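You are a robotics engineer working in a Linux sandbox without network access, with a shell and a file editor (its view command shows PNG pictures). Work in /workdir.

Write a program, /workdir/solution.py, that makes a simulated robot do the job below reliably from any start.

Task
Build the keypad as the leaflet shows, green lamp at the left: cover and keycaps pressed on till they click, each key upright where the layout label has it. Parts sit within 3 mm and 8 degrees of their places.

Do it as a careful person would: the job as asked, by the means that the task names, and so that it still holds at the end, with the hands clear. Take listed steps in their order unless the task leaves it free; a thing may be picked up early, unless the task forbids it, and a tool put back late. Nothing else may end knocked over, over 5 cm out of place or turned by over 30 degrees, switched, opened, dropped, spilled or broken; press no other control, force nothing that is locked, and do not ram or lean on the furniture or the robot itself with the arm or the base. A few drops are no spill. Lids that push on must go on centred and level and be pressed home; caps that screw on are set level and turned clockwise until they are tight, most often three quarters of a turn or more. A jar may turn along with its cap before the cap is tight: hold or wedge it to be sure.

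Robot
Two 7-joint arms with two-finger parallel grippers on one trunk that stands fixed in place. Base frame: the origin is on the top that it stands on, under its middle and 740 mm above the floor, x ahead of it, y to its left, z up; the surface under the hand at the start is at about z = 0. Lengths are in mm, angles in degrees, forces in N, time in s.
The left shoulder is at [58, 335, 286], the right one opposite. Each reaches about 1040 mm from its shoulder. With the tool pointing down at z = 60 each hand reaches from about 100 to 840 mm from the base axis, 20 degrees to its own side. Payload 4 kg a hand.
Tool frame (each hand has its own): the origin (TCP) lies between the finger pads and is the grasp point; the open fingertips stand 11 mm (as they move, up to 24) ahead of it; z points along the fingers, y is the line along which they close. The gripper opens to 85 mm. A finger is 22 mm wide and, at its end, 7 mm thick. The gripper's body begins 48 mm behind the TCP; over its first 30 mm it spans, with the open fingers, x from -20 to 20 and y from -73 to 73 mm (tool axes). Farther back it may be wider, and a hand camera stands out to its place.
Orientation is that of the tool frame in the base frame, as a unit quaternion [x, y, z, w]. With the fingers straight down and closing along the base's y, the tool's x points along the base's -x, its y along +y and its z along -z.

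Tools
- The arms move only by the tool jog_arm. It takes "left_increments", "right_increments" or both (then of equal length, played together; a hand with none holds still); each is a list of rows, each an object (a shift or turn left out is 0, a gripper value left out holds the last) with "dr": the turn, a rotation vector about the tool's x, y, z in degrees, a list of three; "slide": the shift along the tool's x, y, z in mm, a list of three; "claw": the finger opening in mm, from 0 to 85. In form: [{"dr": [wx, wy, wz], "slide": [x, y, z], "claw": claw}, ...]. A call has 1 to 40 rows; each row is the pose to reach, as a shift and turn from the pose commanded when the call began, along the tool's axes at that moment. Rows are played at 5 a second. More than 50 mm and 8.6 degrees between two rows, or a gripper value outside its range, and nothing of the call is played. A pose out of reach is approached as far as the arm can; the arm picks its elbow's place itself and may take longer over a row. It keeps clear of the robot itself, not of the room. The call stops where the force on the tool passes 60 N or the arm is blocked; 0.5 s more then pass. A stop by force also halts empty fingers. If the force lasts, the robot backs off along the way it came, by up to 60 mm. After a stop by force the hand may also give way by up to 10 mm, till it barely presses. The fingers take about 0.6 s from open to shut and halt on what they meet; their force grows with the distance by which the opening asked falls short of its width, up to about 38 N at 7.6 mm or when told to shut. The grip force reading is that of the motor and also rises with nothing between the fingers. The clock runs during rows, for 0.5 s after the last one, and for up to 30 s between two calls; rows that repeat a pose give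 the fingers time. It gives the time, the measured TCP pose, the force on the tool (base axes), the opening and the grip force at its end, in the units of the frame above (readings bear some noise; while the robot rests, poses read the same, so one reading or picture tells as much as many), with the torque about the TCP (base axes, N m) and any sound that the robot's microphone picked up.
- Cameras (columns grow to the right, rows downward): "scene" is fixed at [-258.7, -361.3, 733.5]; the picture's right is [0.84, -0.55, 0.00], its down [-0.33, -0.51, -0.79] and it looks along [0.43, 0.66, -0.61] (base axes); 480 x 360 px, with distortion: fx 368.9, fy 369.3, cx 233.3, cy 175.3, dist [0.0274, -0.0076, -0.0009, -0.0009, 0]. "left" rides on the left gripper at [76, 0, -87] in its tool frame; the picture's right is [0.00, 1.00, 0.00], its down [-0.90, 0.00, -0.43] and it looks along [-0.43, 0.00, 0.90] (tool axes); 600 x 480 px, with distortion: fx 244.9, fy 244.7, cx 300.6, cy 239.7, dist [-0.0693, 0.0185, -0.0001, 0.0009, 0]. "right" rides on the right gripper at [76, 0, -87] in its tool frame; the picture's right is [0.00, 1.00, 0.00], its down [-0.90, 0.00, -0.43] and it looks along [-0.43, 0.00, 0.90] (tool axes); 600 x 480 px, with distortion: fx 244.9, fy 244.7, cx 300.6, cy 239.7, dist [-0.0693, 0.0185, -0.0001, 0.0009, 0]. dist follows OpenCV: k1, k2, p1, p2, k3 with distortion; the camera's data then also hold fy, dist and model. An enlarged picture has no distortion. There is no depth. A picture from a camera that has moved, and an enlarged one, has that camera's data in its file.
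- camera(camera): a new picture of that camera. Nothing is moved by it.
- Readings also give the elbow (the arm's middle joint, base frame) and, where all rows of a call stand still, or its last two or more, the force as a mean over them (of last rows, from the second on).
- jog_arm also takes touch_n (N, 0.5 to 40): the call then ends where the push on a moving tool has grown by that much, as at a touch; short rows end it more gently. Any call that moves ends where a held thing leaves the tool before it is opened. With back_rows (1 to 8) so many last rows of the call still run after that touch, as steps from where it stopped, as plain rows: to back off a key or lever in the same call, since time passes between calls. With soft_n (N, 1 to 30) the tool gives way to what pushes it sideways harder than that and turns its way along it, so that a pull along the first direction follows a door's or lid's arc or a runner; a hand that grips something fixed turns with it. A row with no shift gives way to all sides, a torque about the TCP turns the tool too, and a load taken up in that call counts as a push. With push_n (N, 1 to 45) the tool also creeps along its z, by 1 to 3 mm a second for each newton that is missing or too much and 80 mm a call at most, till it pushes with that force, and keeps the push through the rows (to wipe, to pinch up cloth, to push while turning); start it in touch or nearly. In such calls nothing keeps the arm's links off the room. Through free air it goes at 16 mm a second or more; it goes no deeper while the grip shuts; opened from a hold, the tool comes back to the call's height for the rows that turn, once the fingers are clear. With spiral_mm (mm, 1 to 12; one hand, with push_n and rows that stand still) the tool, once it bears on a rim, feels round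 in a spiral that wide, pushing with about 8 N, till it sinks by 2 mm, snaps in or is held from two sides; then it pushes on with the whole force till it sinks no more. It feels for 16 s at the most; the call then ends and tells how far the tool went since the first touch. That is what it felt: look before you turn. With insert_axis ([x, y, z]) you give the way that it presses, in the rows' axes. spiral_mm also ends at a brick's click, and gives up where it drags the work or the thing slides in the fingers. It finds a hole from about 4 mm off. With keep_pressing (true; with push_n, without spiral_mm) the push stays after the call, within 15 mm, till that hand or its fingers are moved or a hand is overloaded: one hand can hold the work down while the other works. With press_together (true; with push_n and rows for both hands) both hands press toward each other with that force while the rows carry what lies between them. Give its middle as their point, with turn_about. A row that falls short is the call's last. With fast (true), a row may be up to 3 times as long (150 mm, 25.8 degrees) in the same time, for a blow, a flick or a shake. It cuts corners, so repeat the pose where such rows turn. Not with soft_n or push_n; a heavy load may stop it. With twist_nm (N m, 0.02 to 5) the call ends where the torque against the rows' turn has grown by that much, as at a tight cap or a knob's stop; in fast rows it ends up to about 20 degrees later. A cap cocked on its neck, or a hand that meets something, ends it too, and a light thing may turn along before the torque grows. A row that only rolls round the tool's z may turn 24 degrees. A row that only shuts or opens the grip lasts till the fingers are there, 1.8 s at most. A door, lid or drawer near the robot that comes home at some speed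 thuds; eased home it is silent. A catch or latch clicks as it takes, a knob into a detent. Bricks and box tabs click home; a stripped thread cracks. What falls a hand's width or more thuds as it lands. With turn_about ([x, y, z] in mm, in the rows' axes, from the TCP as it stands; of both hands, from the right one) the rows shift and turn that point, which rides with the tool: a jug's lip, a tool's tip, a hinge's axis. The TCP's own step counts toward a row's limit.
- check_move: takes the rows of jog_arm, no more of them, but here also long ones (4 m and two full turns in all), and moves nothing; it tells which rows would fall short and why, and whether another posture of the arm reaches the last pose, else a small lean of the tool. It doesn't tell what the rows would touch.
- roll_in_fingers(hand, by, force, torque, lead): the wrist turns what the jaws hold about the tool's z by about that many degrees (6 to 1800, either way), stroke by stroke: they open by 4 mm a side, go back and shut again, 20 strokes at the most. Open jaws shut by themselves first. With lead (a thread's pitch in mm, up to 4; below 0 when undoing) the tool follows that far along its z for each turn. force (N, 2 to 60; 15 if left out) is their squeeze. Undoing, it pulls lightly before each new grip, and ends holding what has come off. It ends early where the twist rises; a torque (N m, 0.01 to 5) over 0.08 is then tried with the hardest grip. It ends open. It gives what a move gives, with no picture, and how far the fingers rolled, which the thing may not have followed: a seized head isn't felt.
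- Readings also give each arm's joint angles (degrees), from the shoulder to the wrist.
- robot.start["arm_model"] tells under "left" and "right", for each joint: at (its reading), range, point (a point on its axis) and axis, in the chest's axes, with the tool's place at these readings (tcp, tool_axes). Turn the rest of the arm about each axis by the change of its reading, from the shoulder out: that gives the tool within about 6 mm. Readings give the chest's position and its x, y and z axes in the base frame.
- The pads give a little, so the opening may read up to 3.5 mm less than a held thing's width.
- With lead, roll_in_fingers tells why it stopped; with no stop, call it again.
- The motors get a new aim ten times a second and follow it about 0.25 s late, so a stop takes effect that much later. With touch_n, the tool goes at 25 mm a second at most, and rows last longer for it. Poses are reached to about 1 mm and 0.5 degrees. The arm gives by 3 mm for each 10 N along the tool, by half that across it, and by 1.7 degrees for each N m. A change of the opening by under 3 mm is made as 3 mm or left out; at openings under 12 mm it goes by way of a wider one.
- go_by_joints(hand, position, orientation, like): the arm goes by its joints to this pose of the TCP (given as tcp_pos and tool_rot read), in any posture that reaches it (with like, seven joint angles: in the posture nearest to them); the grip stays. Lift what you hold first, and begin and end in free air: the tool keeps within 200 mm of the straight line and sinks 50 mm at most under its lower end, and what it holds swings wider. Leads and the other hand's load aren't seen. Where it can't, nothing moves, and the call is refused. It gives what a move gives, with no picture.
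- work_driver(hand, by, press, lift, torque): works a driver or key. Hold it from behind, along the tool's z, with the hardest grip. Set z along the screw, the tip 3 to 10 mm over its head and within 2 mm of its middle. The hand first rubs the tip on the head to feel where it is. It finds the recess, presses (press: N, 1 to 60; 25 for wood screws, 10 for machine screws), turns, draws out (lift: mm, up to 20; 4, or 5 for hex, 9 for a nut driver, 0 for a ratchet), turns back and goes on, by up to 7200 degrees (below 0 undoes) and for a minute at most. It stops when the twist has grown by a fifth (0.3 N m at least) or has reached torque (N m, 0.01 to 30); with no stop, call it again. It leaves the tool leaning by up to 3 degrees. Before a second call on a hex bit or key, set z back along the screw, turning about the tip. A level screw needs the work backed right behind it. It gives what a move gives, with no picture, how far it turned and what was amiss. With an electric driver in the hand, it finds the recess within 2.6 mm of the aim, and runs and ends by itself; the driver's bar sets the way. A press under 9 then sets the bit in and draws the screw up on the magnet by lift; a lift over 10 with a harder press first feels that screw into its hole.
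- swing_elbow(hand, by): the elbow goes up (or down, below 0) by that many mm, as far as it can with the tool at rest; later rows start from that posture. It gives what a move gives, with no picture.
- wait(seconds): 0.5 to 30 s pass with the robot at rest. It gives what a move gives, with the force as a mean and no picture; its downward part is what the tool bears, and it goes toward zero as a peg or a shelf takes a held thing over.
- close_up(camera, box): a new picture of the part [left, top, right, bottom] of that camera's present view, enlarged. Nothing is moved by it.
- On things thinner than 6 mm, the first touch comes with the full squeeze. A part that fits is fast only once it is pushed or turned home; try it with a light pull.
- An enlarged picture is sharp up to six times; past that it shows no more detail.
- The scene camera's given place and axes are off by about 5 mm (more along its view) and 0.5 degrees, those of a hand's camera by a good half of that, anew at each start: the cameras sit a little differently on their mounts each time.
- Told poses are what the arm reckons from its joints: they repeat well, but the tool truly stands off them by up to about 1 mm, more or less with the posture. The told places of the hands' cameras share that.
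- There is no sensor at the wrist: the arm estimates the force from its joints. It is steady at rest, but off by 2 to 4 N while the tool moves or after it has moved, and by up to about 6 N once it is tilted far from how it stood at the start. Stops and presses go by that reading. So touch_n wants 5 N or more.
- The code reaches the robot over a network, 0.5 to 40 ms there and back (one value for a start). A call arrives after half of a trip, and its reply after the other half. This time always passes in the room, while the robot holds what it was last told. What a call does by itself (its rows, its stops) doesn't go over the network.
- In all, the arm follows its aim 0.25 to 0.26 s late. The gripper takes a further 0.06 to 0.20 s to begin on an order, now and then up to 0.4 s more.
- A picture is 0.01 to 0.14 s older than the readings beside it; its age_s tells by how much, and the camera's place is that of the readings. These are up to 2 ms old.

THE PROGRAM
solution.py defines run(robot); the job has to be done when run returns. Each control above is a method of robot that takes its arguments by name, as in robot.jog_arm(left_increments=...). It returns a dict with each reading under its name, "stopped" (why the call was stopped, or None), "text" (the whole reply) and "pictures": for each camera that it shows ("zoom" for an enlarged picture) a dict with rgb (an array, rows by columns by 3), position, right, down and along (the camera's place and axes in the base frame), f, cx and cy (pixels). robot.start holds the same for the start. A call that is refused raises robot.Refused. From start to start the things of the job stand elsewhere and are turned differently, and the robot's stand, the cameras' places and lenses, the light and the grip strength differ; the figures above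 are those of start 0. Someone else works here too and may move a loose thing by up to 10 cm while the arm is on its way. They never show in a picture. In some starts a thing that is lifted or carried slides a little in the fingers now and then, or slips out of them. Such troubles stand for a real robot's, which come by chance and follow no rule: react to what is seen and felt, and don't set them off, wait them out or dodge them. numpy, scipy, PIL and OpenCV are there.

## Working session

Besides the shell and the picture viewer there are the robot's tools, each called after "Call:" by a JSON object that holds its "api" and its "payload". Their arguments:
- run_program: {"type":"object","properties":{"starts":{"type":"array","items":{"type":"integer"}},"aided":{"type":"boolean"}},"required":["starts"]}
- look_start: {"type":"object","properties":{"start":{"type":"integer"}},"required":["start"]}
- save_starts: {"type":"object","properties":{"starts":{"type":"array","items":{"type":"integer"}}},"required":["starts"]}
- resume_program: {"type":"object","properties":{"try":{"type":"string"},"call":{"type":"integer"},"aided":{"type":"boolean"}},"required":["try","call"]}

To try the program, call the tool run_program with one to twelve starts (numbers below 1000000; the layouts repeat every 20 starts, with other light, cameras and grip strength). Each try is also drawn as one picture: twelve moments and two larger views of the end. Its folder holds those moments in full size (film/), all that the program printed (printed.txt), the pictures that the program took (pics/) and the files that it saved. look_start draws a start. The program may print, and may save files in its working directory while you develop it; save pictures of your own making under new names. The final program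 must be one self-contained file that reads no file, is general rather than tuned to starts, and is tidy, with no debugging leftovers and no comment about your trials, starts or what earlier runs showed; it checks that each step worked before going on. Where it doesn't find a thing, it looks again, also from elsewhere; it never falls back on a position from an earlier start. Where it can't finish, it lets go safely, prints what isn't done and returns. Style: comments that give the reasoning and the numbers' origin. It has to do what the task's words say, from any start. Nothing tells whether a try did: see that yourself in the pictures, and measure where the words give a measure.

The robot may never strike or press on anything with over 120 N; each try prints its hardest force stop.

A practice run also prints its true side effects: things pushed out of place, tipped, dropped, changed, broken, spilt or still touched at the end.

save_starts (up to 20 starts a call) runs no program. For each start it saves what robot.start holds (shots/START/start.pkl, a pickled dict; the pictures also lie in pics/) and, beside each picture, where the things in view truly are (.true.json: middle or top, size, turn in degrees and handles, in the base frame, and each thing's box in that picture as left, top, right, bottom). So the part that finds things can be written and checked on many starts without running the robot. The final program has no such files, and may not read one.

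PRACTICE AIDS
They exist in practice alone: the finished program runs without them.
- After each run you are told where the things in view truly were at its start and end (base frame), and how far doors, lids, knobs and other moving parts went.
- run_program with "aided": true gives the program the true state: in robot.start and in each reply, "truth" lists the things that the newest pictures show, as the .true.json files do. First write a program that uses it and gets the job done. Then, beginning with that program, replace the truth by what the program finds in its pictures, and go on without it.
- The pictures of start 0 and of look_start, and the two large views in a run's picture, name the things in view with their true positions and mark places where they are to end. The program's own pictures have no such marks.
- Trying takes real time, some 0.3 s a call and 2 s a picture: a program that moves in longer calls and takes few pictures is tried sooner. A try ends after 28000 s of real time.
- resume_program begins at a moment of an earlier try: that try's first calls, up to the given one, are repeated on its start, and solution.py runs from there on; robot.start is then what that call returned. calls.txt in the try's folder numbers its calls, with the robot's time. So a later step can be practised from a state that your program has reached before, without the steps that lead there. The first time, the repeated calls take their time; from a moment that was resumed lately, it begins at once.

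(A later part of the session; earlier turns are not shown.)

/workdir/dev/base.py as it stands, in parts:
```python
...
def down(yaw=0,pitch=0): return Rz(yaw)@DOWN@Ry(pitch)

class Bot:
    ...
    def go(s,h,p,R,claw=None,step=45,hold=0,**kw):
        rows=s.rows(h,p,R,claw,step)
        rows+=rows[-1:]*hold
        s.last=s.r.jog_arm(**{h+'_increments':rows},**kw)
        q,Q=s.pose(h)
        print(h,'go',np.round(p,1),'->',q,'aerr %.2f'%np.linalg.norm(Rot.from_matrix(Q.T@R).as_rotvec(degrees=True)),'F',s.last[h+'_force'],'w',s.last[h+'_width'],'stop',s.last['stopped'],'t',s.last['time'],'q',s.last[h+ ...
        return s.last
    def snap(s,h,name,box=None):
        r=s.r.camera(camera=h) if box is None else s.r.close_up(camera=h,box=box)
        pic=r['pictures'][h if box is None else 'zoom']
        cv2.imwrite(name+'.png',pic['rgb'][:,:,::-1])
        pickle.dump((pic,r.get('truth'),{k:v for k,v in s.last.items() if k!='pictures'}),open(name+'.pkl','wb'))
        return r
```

Call:
{"api": "run_program", "payload": {"starts": [0], "aided": true}}

```text
start 0: the program ran to its end; ended at 6 s after 7 calls; force stops 0; side effects: none; picture: runs/002_start0/film.png
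truly, at the start (base frame, mm): keypad back plate middle [38.0, 636.0, 7.0], turned 105.0 degrees; keypad circuit sheet middle [382.0, 630.0, 28.0], turned -91.0 degrees; rubber dome sheet middle [300.0, 634.0, 31.0], turned -89.0 degrees; keypad cover middle [384.0, 339.0, 8.0], turned -89.0 degrees; keycap middle [263.0, -65.0, 12.0], turned -99.0 degrees; keycap middle [216.0, -59.0, 12.0], turned -93.0 degrees; keycap middle [314.0, -71.0, 12.0], turned -96.0 degrees; keycap middle [229.0, 44.0, 12.0], turned -101.0 degrees; keycap middle [361.0, -80.0, 12.0], turned -96.0 degrees; keycap middle [326.0, 26.0, 12.0], turned -93.0 degrees; keycap middle [319.0, -23.0, 12.0], turned -95.0 degrees; keycap middle [222.0, -6.0, 12.0], turned -99.0 degrees; keycap middle [285.0, 86.0, 12.0], turned -94.0 degrees; keycap middle [383.0, 71.0, 12.0], turned -95.0 degrees; keycap middle [272.0, -15.0, 12.0], turned -102.0 degrees; keycap middle [237.0, 92.0, 12.0], turned -98.0 degrees
truly, at the end (base frame, mm): keypad back plate middle [38.0, 636.0, 7.0], turned 105.0 degrees; keypad circuit sheet middle [382.0, 630.0, 28.0], turned -91.0 degrees; rubber dome sheet middle [300.0, 634.0, 31.0], turned -89.0 degrees; keypad cover middle [384.0, 339.0, 8.0], turned -89.0 degrees; keycap middle [263.0, -65.0, 12.0], turned -99.0 degrees; keycap middle [216.0, -59.0, 12.0], turned -93.0 degrees; keycap middle [314.0, -71.0, 12.0], turned -96.0 degrees; keycap middle [229.0, 44.0, 12.0], turned -101.0 degrees; keycap middle [361.0, -80.0, 12.0], turned -96.0 degrees; keycap middle [326.0, 26.0, 12.0], turned -93.0 degrees; keycap middle [319.0, -23.0, 12.0], turned -95.0 degrees; keycap middle [222.0, -6.0, 12.0], turned -99.0 degrees; keycap middle [285.0, 86.0, 12.0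], turned -94.0 degrees; keycap middle [383.0, 71.0, 12.0], turned -95.0 degrees; keycap middle [272.0, -15.0, 12.0], turned -102.0 degrees; keycap middle [237.0, 92.0, 12.0], turned -98.0 degrees
: 0, 'foot_top_z': [4.0, 19.0]}, {'name': 'keycap', 'centre': [383.0, 71.0, 12.0], 'size': [18.0, 18.0, 15.0], 'yaw': -95.0, 'tilt': 0, 'foot_top_z': [4.0, 19.0]}, {'name': 'keycap', 'centre': [272.0, -15.0, 12.0], 'size': [18.0, 18.0, 15.0], 'yaw': -102.0, 'tilt': 0, 'foot_top_z': [4.0, 19.0]}, {'name': 'keycap', 'centre': [237.0, 92.0, 12.0], 'size': [18.0, 18.0, 15.0], 'yaw': -98.0, 'tilt': 0, 'foot_top_z': [4.0, 19.0]}]
left go [400 400 330] -> [399.7 401.  330.4] aerr 0.00 F [-1.0, -1.7, 2.4] w 85.1 stop None t 2.3 q [2.1, 5.1, 15.7, 96.9, -1.5, 78.2, -166.1]
time: 2.3
left_tcp_pos: [399.7, 401.0, 330.4]
left_tool_rot: [0.0, 1.0, 0.0, 0.0]
left_force: [-1.0, -1.7, 2.4]
left_moment: [0.04, -0.02, 0.04]
left_width: 85.1
left_grasp_force: 0.2
left_joint angles: [2.1, 5.1, 15.7, 96.9, -1.5, 78.2, -166.1]
left_elbow: [100.0, 334.1, 704.9]
right_tcp_pos: [376.4, 5.6, 316.8]
right_tool_rot: [0.0, 1.0, 0.0, 0.001]
right_force: [0.0, 0.0, 0.0]
right_moment: [0.01, 0.02, -0.01]
right_width: 85.1
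right_grasp_force: 0.1
right_joint angles: [46.7, 21.0, 0.2, 78.5, -0.1, 80.4, 133.5]
right_elbow: [167.1, -224.1, 679.0]
left joints allow a turn about the tool's z of: [340.0, -10.0]
chest position: [0.1, -0.0, 285.7]
chest axes: [[1.0, 0.0, 0.0], [0.0, 1.0, 0.0], [0.0, 0.0, 1.0]]
dict_keys(['stopped', 'text', 'time', 'left_tcp_pos', 'left_tool_rot', 'left_force', 'left_moment', 'left_width', 'left_grasp_force', 'left_joint angles', 'left_elbow', 'right_tcp_pos', 'right_tool_rot', 'right_force', 'right_moment', 'right_width', 'right_grasp_force', 'right_joint angles', 'right_elbow', "left joints allow a turn about the tool's z of", 'chest position', 'chest axes', 'truth', 'pictures']) dict_keys([])
left go [330 380 300] -> [330.1 379.4 300.6] aerr 0.04 F [0.2, -1.1, 2.8] w 85.1 stop None t 3.5 q [4.3, 11.4, 14.7, 98.8, 0.8, 89.9, -169.6]
taken
dict_keys(['stopped', 'text', 'taken', 'truth', 'pictures']) dict_keys(['left'])
1.90 times; it has an f, cx and cy of its own
dict_keys(['stopped', 'text', '1.90 times; it has an f, cx and cy of its own', 'truth', 'pictures']) {'position': array([288.2, 379.5, 407.7]), 'right': array([5.0e-04, 1.0e+00, 1.6e-03]), 'down': array([ 9.953e-01, -6.000e-04,  9.630e-02]), 'along': array([ 0.0963,  0.0015, -0.9953]), 'f': 464.6, 'cx': 302.1, 'cy': 360.3, 'age_s': 0.041, 'rgb': (479, 600, 3)}
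left go [330 380 300] -> [329.9 379.4 299. ] aerr 0.12 F [-1.3, -1.3, 0.9] w 85.1 stop None t 6.1 q [0.6, -18.6, 12.0, 126.0, -0.3, 52.6, -168.4]
```

```bash
cd /workdir; ls -R runs/002_start0; cat runs/002_start0/calls.txt; cat runs/002_start0/printed.txt | cut -c1-300 | head; ls; python3 -c "
from PIL import Image
import glob
W=Image.new('RGB',(1200,960))
for i in range(4): W.paste(Image.open(glob.glob(f'runs/002_start0/**/a{i}.png',recursive=True)[0]),((i%2)*600,(i//2)*480))
W.save('tmp/v.png')"
```

```text
runs/002_start0:
a0.pkl
a0.png
a1.pkl
a1.png
a2.pkl
a2.png
a3.pkl
a3.png
calls.txt
film
film.png
pics
printed.txt
solution.py

runs/002_start0/film:
00_0s.png
01_0s.png
02_0s.png
03_6s.png
04_6s.png
05_6s.png
06_6s.png
07_6s.png
08_6s.png
09_6s.png
10_6s.png
11_6s.png

runs/002_start0/pics:
000_left.json
000_left.png
000_right.json
000_right.png
000_scene.json
000_scene.png
003_left.json
003_left.png
004_zoom.json
004_zoom.png
007_left.json
007_left.png
008_zoom.json
008_zoom.png
1 2.3 s jog_arm
2 3.5 s jog_arm
3 3.6 s camera
4 3.6 s close_up
5 6.1 s jog_arm
6 6.1 s camera
7 6.1 s close_up
[{'name': 'keypad back plate', 'centre': [38.0, 636.0, 7.0], 'size': [248.0, 56.0, 15.0], 'yaw': 105.0, 'tilt': 0, 'foot_top_z': [0.0, 15.0]}, {'name': 'keypad circuit sheet', 'centre': [382.0, 630.0, 28.0], 'size': [229.0, 49.0, 1.0], 'yaw': -91.0, 'tilt': 0, 'foot_top_z': [28.0, 29.0]}, {'name': '
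left go [400 400 330] -> [399.7 401.  330.4] aerr 0.00 F [-1.0, -1.7, 2.4] w 85.1 stop None t 2.3 q [2.1, 5.1, 15.7, 96.9, -1.5, 78.2, -166.1]
time: 2.3
left_tcp_pos: [399.7, 401.0, 330.4]
left_tool_rot: [0.0, 1.0, 0.0, 0.0]
left_force: [-1.0, -1.7, 2.4]
left_moment: [0.04, -0.02, 0.04]
left_width: 85.1
left_grasp_force: 0.2
left_joint angles: [2.1, 5.1, 15.7, 96.9, -1.5, 78.2, -166.1]
dev
pics
runs
shots
solution.py
start0
tmp
```

View /workdir/tmp/v.png

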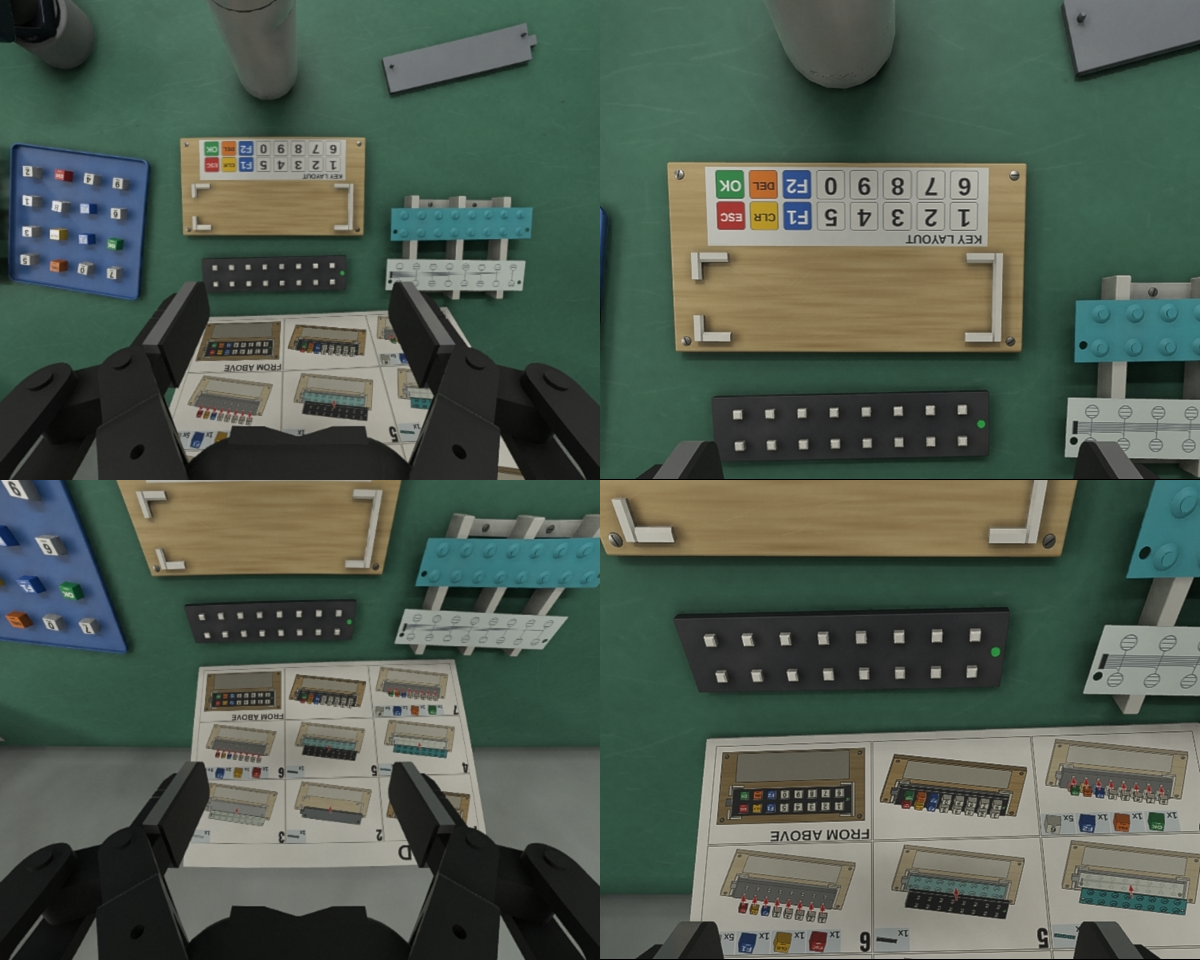

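View /workdir/runs/002_start0/film.png

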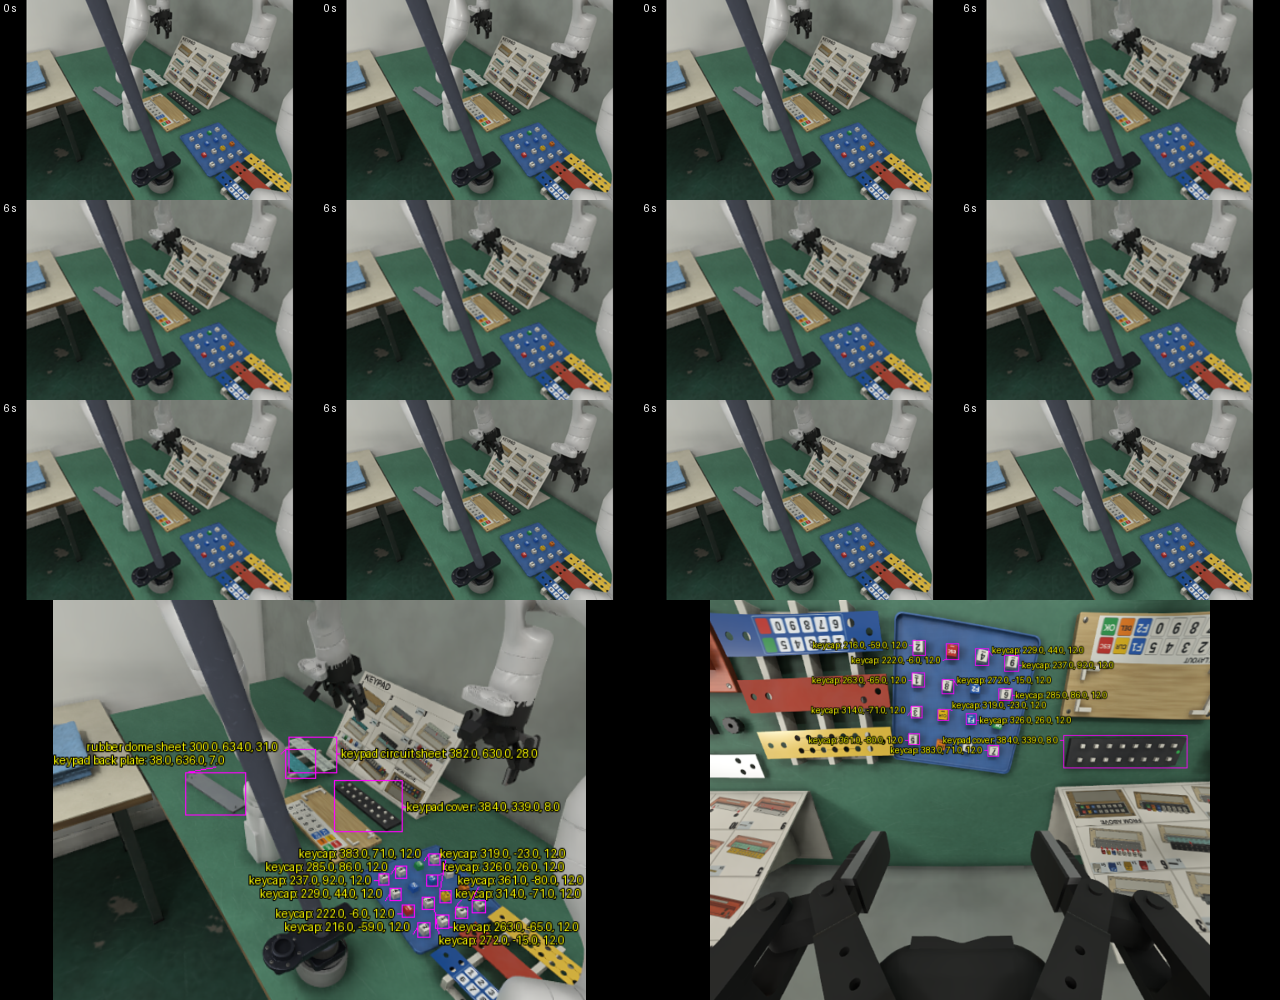

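```bash
cd /workdir; cat >> dev/base.py <<'EOF'
def project(pic,P):
    P=np.atleast_2d(np.array(P,float))-pic['position']
    x=P@pic['right']/(P@pic['along']); y=P@pic['down']/(P@pic['along'])
    k1,k2,p1,p2,k3=pic.get('dist',np.zeros(5))
    r2=x*x+y*y; g=1+k1*r2+k2*r2*r2+k3*r2**3
    xd=x*g+2*p1*x*y+p2*(r2+2*x*x); yd=y*g+p1*(r2+2*y*y)+2*p2*x*y
    return np.c_[pic['cx']+pic['f']*xd,pic['cy']+pic.get('fy',pic['f'])*yd]
def zbox(pic,P,w):
    u,v=project(pic,P)[0]
    h=w*0.8
    u=np.clip(u,w/2,600-w/2); v=np.clip(v,h/2,480-h/2)
    return [int(u-w/2),int(v-h/2),int(u+w/2),int(v+h/2)]
EOF
cat dev/base.py > solution.py; cat >> solution.py <<'EOF'
def run(robot):
    b=Bot(robot)
    b.go('left',[380,350,330],down(0))
    b.go('left',[380,350,210],down(0,-30))
    b.snap('left','a0')
    for i,(u,v) in enumerate([(200,100),(300,100),(400,100),(200,190),(300,190),(400,190)]):
        b.snap('left',f'l{i}',[u-65,v-52,u+65,v+52])
    b.go('left',[400,350,290],down(0,-30))
    b.snap('left','a1')
    for i,(u,v) in enumerate([(200,230),(300,230),(400,230)]):
        b.snap('left',f'm{i}',[u-65,v-52,u+65,v+52])
    b.go('left',[300,350,150],down(0,0))
    p=b.snap('left','a2')['pictures']['left']
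    b.snap('left','j0',zbox(p,[290,460,15],120))
    b.snap('left','j1',zbox(p,[290,230,15],120))
    b.snap('left','c0',zbox(p,[384,420,15],120))
    b.snap('left','c1',zbox(p,[384,250,15],120))
    b.go('left',[340,630,150],down(0,0))
    p=b.snap('left','a3')['pictures']['left']
    b.snap('left','r0',zbox(p,[340,720,25],200))
    b.snap('left','r1',zbox(p,[340,540,25],200))
    b.go('left',[80,636,150],down(0,0))
    p=b.snap('left','a4')['pictures']['left']
    b.snap('left','p0',zbox(p,[10,740,5],130))
    b.snap('left','p1',zbox(p,[64,540,5],130))
    b.go('right',[330,0,130],down(0,0))
    p=b.snap('right','a5')['pictures']['right']
    b.snap('right','k0',zbox(p,[300,0,15],120))
EOF
cat > dev/mont.py <<'EOF'
import sys
from PIL import Image
def mont(files,cols,out='tmp/v.png',size=(600,480),rot=False):
    rows=(len(files)+cols-1)//cols
    W=Image.new('RGB',(cols*size[0],rows*size[1]))
    for i,f in enumerate(files):
        im=Image.open(f).convert('RGB')
        s=min(size[0]/im.width,size[1]/im.height)
        im=im.resize((int(im.width*s),int(im.height*s)),Image.LANCZOS)
        if rot: im=im.rotate(180)
        W.paste(im,((i%cols)*size[0],(i//cols)*size[1]))
    W.save(out)
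if __name__=='__main__':
    a=sys.argv
    mont([a[3]+'/'+n+'.png' for n in a[4:]],abs(int(a[2])),a[1],rot=int(a[2])<0)
EOF
```

```text
(no output)
```

Call:
{"api": "run_program", "payload": {"starts": [0]}}

```text
start 0: the program ran to its end; ended at 12 s after 31 calls; force stops 0; side effects: none; picture: runs/003_start0/film.png
truly, at the start (base frame, mm): keypad back plate middle [38.0, 636.0, 7.0], turned 105.0 degrees; keypad circuit sheet middle [382.0, 630.0, 28.0], turned -91.0 degrees; rubber dome sheet middle [300.0, 634.0, 31.0], turned -89.0 degrees; keypad cover middle [384.0, 339.0, 8.0], turned -89.0 degrees; keycap middle [263.0, -65.0, 12.0], turned -99.0 degrees; keycap middle [216.0, -59.0, 12.0], turned -93.0 degrees; keycap middle [314.0, -71.0, 12.0], turned -96.0 degrees; keycap middle [229.0, 44.0, 12.0], turned -101.0 degrees; keycap middle [361.0, -80.0, 12.0], turned -96.0 degrees; keycap middle [326.0, 26.0, 12.0], turned -93.0 degrees; keycap middle [319.0, -23.0, 12.0], turned -95.0 degrees; keycap middle [222.0, -6.0, 12.0], turned -99.0 degrees; keycap middle [285.0, 86.0, 12.0], turned -94.0 degrees; keycap middle [383.0, 71.0, 12.0], turned -95.0 degrees; keycap middle [272.0, -15.0, 12.0], turned -102.0 degrees; keycap middle [237.0, 92.0, 12.0], turned -98.0 degrees
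truly, at the end (base frame, mm): keypad back plate middle [38.0, 636.0, 7.0], turned 105.0 degrees; keypad circuit sheet middle [382.0, 630.0, 28.0], turned -91.0 degrees; rubber dome sheet middle [300.0, 634.0, 31.0], turned -89.0 degrees; keypad cover middle [384.0, 339.0, 8.0], turned -89.0 degrees; keycap middle [263.0, -65.0, 12.0], turned -99.0 degrees; keycap middle [216.0, -59.0, 12.0], turned -93.0 degrees; keycap middle [314.0, -71.0, 12.0], turned -96.0 degrees; keycap middle [229.0, 44.0, 12.0], turned -101.0 degrees; keycap middle [361.0, -80.0, 12.0], turned -96.0 degrees; keycap middle [326.0, 26.0, 12.0], turned -93.0 degrees; keycap middle [319.0, -23.0, 12.0], turned -95.0 degrees; keycap middle [222.0, -6.0, 12.0], turned -99.0 degrees; keycap middle [285.0, 86.0, 12.0], turned -94.0 degrees; keycap middle [383.0, 71.0, 12.0], turned -95.0 degrees; keycap middle [272.0, -15.0, 12.0], turned -102.0 degrees; keycap middle [237.0, 92.0, 12.0], turned -98.0 degrees
left go [380 350 330] -> [379.6 349.7 330.7] aerr 0.16 F [-0.3, 0.0, -0.4] w 85.1 stop None t 2.1 q [6.8, 1.4, 10.8, 100.7, -0.2, 77.8, -175.9]
left go [380 350 210] -> [379.5 350.1 210.2] aerr 0.30 F [-1.6, -0.1, 1.6] w 85.1 stop None t 4.0 q [-6.5, -7.4, 1.0, 143.2, -15.0, 14.7, -159.2]
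left go [400 350 290] -> [400.9 350.  289.6] aerr 0.25 F [-1.7, -0.2, 0.6] w 85.1 stop None t 5.2 q [-11.5, -13.0, -3.7, 129.0, -8.4, 34.6, -166.3]
left go [300 350 150] -> [299.  349.5 149.2] aerr 0.11 F [0.2, -1.6, 1.8] w 85.1 stop None t 6.6 q [-6.0, 5.9, -1.1, 135.4, 0.3, 38.6, -175.4]
left go [340 630 150] -> [339.2 630.7 149.9] aerr 0.34 F [-0.6, -0.3, 1.4] w 85.1 stop None t 8.7 q [-39.9, 24.8, 10.3, 107.0, -5.9, 48.9, -126.7]
left go [ 80 636 150] -> [ 80.5 635.  150.1] aerr 0.38 F [0.7, -1.4, 1.2] w 85.1 stop None t 10.7 q [-71.8, 13.2, 17.4, 125.9, -6.0, 41.4, -86.8]
right go [330   0 130] -> [3.294e+02 2.000e-01 1.297e+02] aerr 0.11 F [1.0, 0.8, 0.6] w 85.1 stop None t 12.4 q [50.2, 28.2, -0.7, 105.5, 0.5, 46.2, 128.8]
```

```bash
cd /workdir; python3 dev/mont.py tmp/v.png -3 runs/003_start0 l2 l1 l0 l5 l4 l3 m2 m1 m0; python3 dev/mont.py tmp/v2.png 3 runs/003_start0 j0 j1 c0 c1 r0 r1 p0 p1 k0
```

```text
(no output)
```

View /workdir/tmp/v.png

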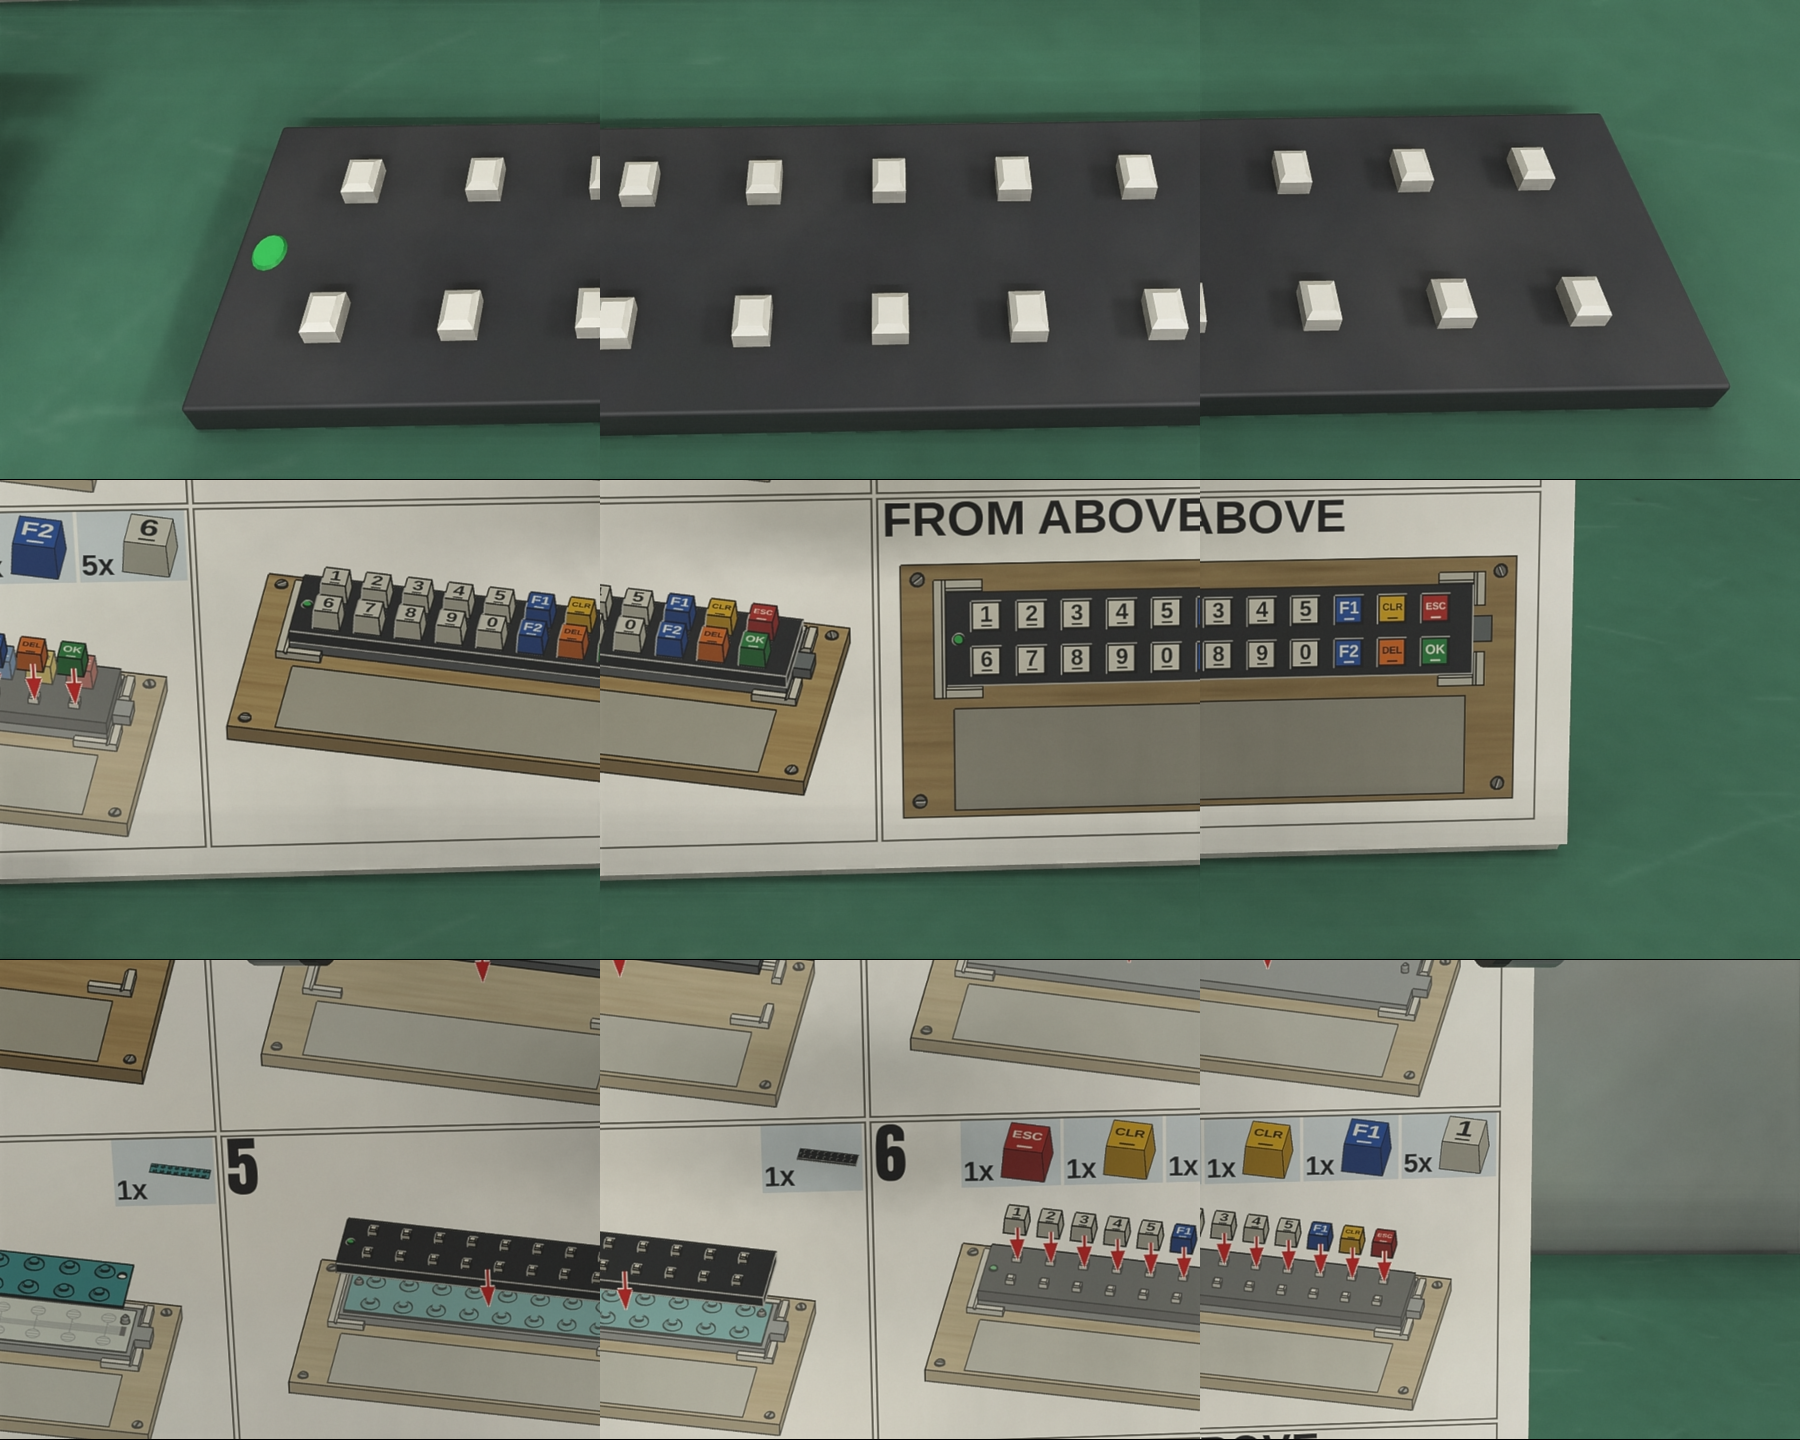

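View /workdir/tmp/v2.png

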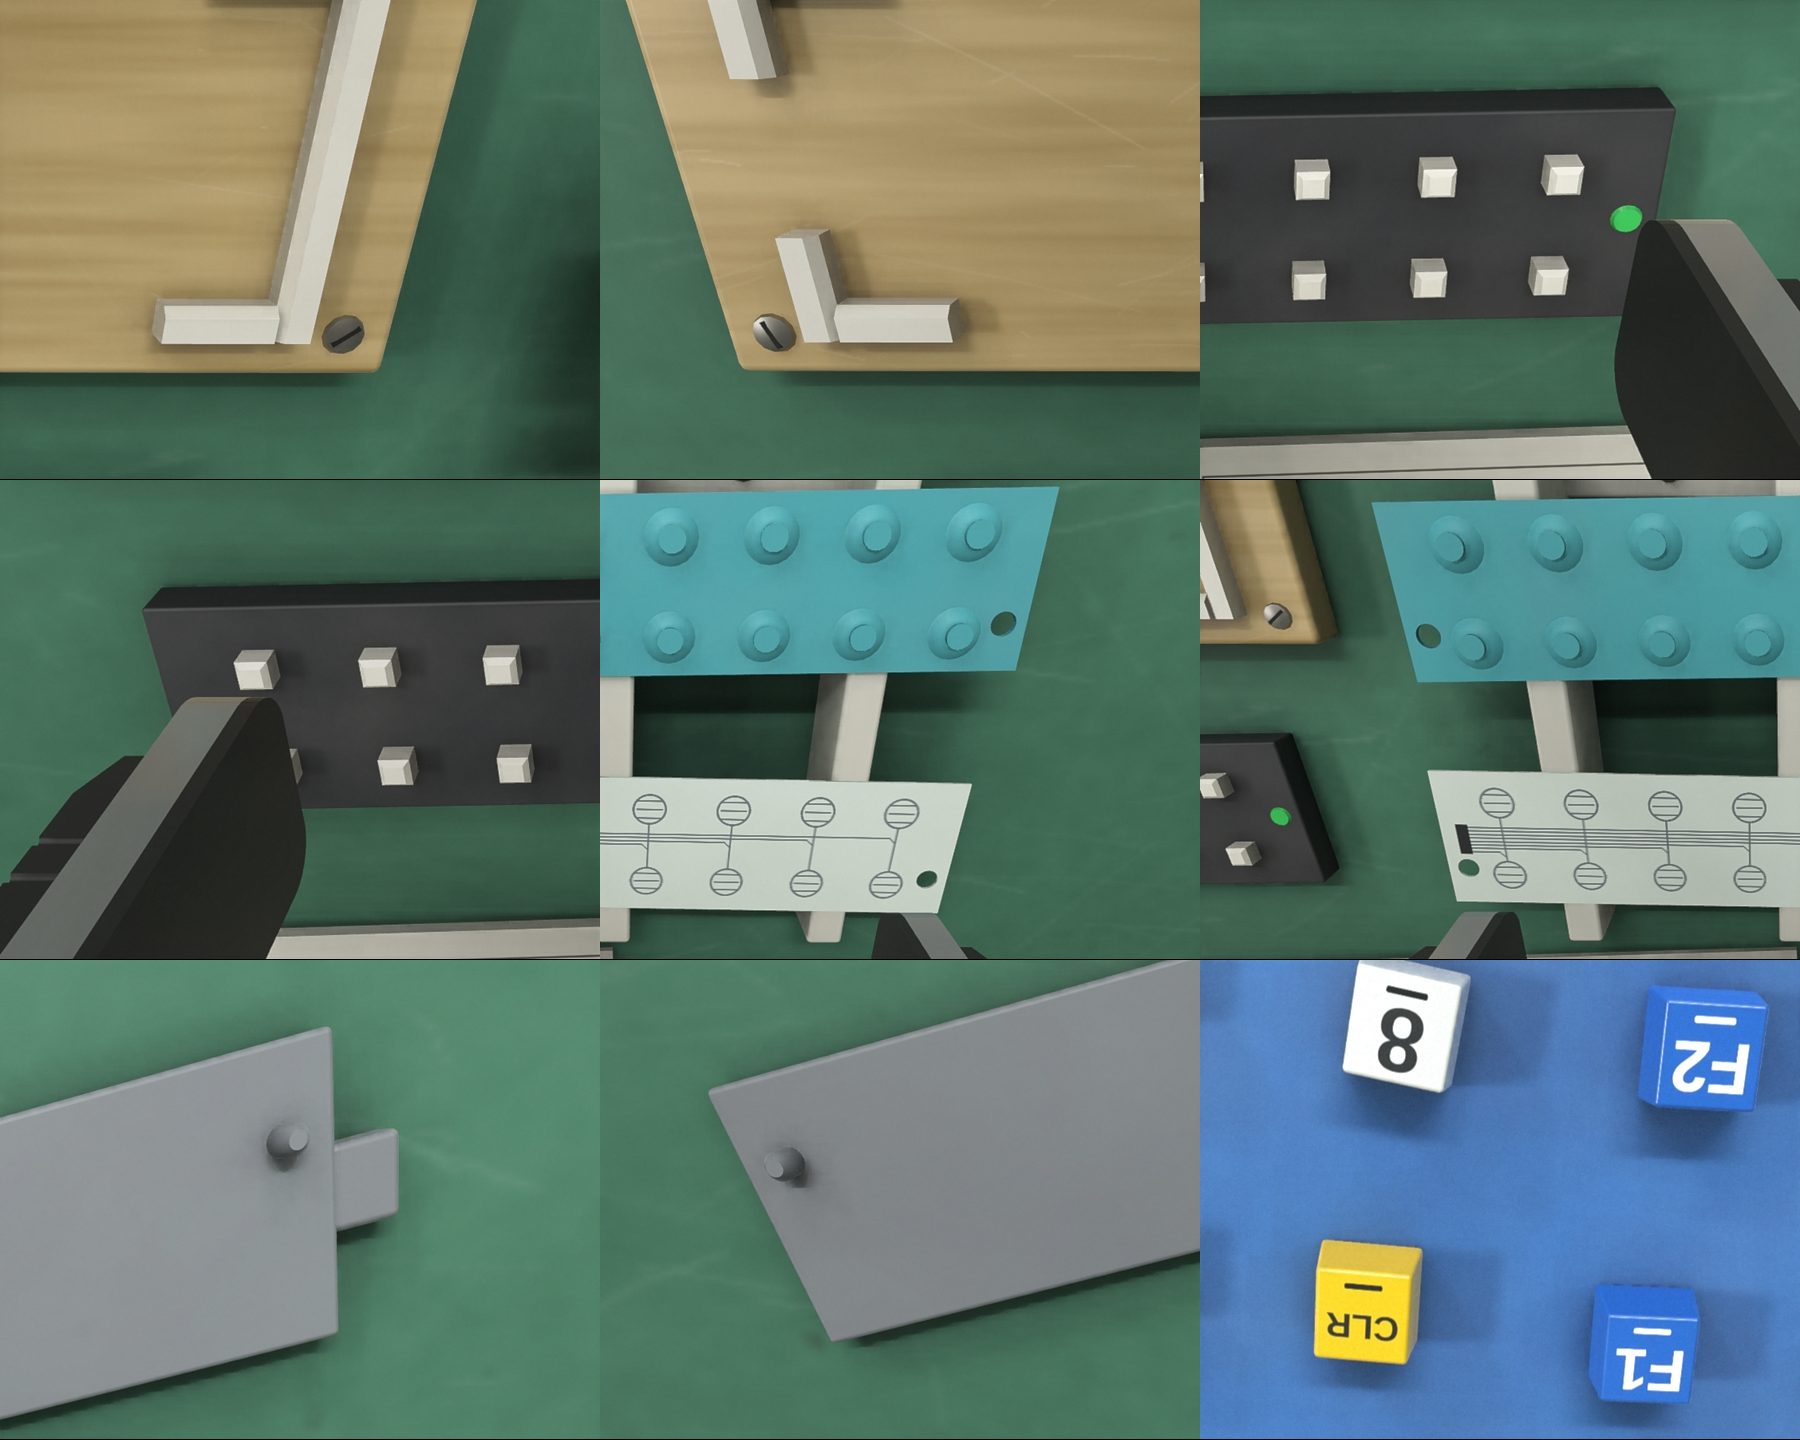

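```bash
cd /workdir; cat dev/base.py > solution.py; cat >> solution.py <<'EOF'
def run(robot):
    b=Bot(robot)
    b.go('left',[400,350,330],down(0))
    b.go('left',[380,350,330],down(0,-45))
    b.snap('left','a0')
    b.snap('left','l0',[160,130,330,266])
    b.snap('left','l1',[290,130,460,266])
    b.go('left',[300,400,330],down(0))
    b.go('left',[190,600,200],down(0))
    b.go('left',[190,600,60],down(0))
    def pr(tag):
        l=b.last; print(tag,l['left_tcp_pos'],l['left_tool_rot'],'F',l['left_force'],'w',l['left_width'],l['left_grasp_force'],l['stopped'],l['time'])
    for i in range(2):
        b.last=robot.jog_arm(left_increments=[{'slide':[0,0,0]}]*3); pr('hold')
    for d in [(0.3,0,0),(0.3,0,0),(0.3,0,0),(-0.3,0,0),(-0.3,0,0),(0,0.3,0),(0,0.3,0),(0,-0.3,0),(0,-0.3,0),(0,0,0.3),(0,0,-0.3),(0,0,5),(0,0,-5)]:
        b.last=robot.jog_arm(left_increments=[{'slide':list(d)}]*2); pr(str(d))
    for w in [85,70,56,49,30,18,0]:
        b.go('left',[190,600,30],down(0),claw=w,hold=3)
        b.last=robot.jog_arm(left_increments=[{'slide':[0,0,0.6*(i+1)]} for i in range(40)],touch_n=6); pr('touch %d'%w)
        if w==85: print(b.last['text'])
        b.last=robot.wait(seconds=0.5); pr('wait')
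        b.last=robot.jog_arm(left_increments=[{'slide':[0,0,1.5]}]*3); pr('more')
        b.last=robot.jog_arm(left_increments=[{'slide':[0,0,1.5]}]*3); pr('more')
        b.last=robot.jog_arm(left_increments=[{'slide':[0,0,-15]}]*3); pr('up')
EOF
```

```text
(no output)
```

Call:
{"api": "run_program", "payload": {"starts": [0], "aided": true}}

```text
start 0: the program ran to its end; ended at 97 s after 65 calls; force stops 0; side effects: none; picture: runs/004_start0/film.png
truly, at the start (base frame, mm): keypad back plate middle [38.0, 636.0, 7.0], turned 105.0 degrees; keypad circuit sheet middle [382.0, 630.0, 28.0], turned -91.0 degrees; rubber dome sheet middle [300.0, 634.0, 31.0], turned -89.0 degrees; keypad cover middle [384.0, 339.0, 8.0], turned -89.0 degrees; keycap middle [263.0, -65.0, 12.0], turned -99.0 degrees; keycap middle [216.0, -59.0, 12.0], turned -93.0 degrees; keycap middle [314.0, -71.0, 12.0], turned -96.0 degrees; keycap middle [229.0, 44.0, 12.0], turned -101.0 degrees; keycap middle [361.0, -80.0, 12.0], turned -96.0 degrees; keycap middle [326.0, 26.0, 12.0], turned -93.0 degrees; keycap middle [319.0, -23.0, 12.0], turned -95.0 degrees; keycap middle [222.0, -6.0, 12.0], turned -99.0 degrees; keycap middle [285.0, 86.0, 12.0], turned -94.0 degrees; keycap middle [383.0, 71.0, 12.0], turned -95.0 degrees; keycap middle [272.0, -15.0, 12.0], turned -102.0 degrees; keycap middle [237.0, 92.0, 12.0], turned -98.0 degrees
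truly, at the end (base frame, mm): keypad back plate middle [38.0, 636.0, 7.0], turned 105.0 degrees; keypad circuit sheet middle [382.0, 630.0, 28.0], turned -91.0 degrees; rubber dome sheet middle [300.0, 634.0, 31.0], turned -89.0 degrees; keypad cover middle [384.0, 339.0, 8.0], turned -89.0 degrees; keycap middle [263.0, -65.0, 12.0], turned -99.0 degrees; keycap middle [216.0, -59.0, 12.0], turned -93.0 degrees; keycap middle [314.0, -71.0, 12.0], turned -96.0 degrees; keycap middle [229.0, 44.0, 12.0], turned -101.0 degrees; keycap middle [361.0, -80.0, 12.0], turned -96.0 degrees; keycap middle [326.0, 26.0, 12.0], turned -93.0 degrees; keycap middle [319.0, -23.0, 12.0], turned -95.0 degrees; keycap middle [222.0, -6.0, 12.0], turned -99.0 degrees; keycap middle [285.0, 86.0, 12.0], turned -94.0 degrees; keycap middle [383.0, 71.0, 12.0], turned -95.0 degrees; keycap middle [272.0, -15.0, 12.0], turned -102.0 degrees; keycap middle [237.0, 92.0, 12.0], turned -98.0 degrees
0, -0.001, 0.001] F [-2.6, -0.7, 11.3] w 49.7 1.1 None 68.2
up [189.9, 599.9, 33.1] [0.002, 1.0, -0.001, 0.002] F [-0.2, 0.1, 1.3] w 49.1 0.1 None 69.3
left go [190 600  30] -> [190.  600.2  29.9] aerr 0.40 F [-1.1, -0.5, 3.2] w 30.4 stop None t 70.6 q [-54.7, 31.9, 13.4, 134.2, -26.7, 16.3, -87.9]
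touch 30 [190.0, 600.0, 23.4] [0.002, 1.0, -0.001, 0.001] F [-1.0, 0.1, 2.6] w 30.4 0.1 stopped in row 17 (left hand): the force on the tool changed by as much as was asked; the commanded pose now lies on the row's line, as far along as the tool got 74.6
wait [190.0, 600.0, 23.4] [0.002, 1.0, -0.001, 0.002] F [-1.1, 0.2, 2.4] w 30.4 0.1 None 75.6
more [190.0, 600.0, 23.3] [0.002, 1.0, 0.0, 0.001] F [-1.5, -0.5, 7.7] w 30.4 0.1 None 76.7
more [190.0, 600.1, 23.3] [0.002, 1.0, -0.001, 0.001] F [-1.5, -0.9, 10.5] w 30.4 1.0 None 77.8
up [190.2, 600.4, 34.8] [0.002, 1.0, -0.001, 0.002] F [-2.1, -1.7, 0.9] w 30.4 0.1 None 78.9
left go [190 600  30] -> [190.1 599.6  30.6] aerr 0.34 F [-0.9, -0.8, 2.6] w 18.4 stop None t 80.2 q [-53.3, 31.9, 14.5, 134.3, -27.0, 16.3, -88.5]
touch 18 [189.9, 599.6, 24.4] [-0.002, 1.0, 0.001, -0.002] F [-2.7, 0.3, 1.8] w 18.4 0.0 stopped in row 15 (left hand): the force on the tool changed by as much as was asked; the commanded pose now lies on the row's line, as far along as the tool got 83.7
wait [189.9, 599.5, 24.4] [-0.002, 1.0, 0.001, -0.002] F [-2.7, 0.3, 1.7] w 18.4 0.0 None 84.7
more [189.9, 599.6, 24.3] [-0.002, 1.0, 0.001, -0.001] F [-3.0, -0.1, 7.0] w 18.4 0.3 None 85.8
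more [189.9, 599.7, 24.3] [-0.002, 1.0, 0.001, -0.001] F [-3.2, -0.7, 9.7] w 18.4 0.5 None 86.9
up [190.4, 600.2, 35.9] [-0.002, 1.0, 0.001, -0.002] F [-1.4, -0.5, 0.7] w 18.4 0.1 None 88.0
left go [190 600  30] -> [189.9 599.1  30. ] aerr 0.34 F [-0.6, -1.6, 2.0] w 0.0 stop None t 89.3 q [-53.2, 31.9, 14.6, 134.4, -27.5, 16.2, -88.1]
touch 0 [190.0, 598.7, 24.1] [-0.002, 1.0, 0.001, -0.002] F [-0.5, 0.0, 2.2] w 0.0 27.8 stopped in row 15 (left hand): the force on the tool changed by as much as was asked; the commanded pose now lies on the row's line, as far along as the tool got 92.9
wait [190.0, 598.6, 24.1] [-0.002, 1.0, 0.001, -0.002] F [-0.4, -0.1, 1.9] w 0.0 27.5 None 93.9
more [190.0, 598.6, 24.0] [-0.002, 1.0, 0.001, -0.002] F [-0.8, -0.3, 4.7] w 0.0 28.0 None 95.0
more [190.0, 598.6, 24.0] [-0.002, 1.0, 0.001, -0.001] F [-1.3, -1.1, 10.2] w 0.0 27.5 None 96.1
up [190.2, 598.9, 35.9] [-0.002, 1.0, 0.002, -0.002] F [-1.5, -1.1, 0.7] w 0.0 27.7 None 97.2
```

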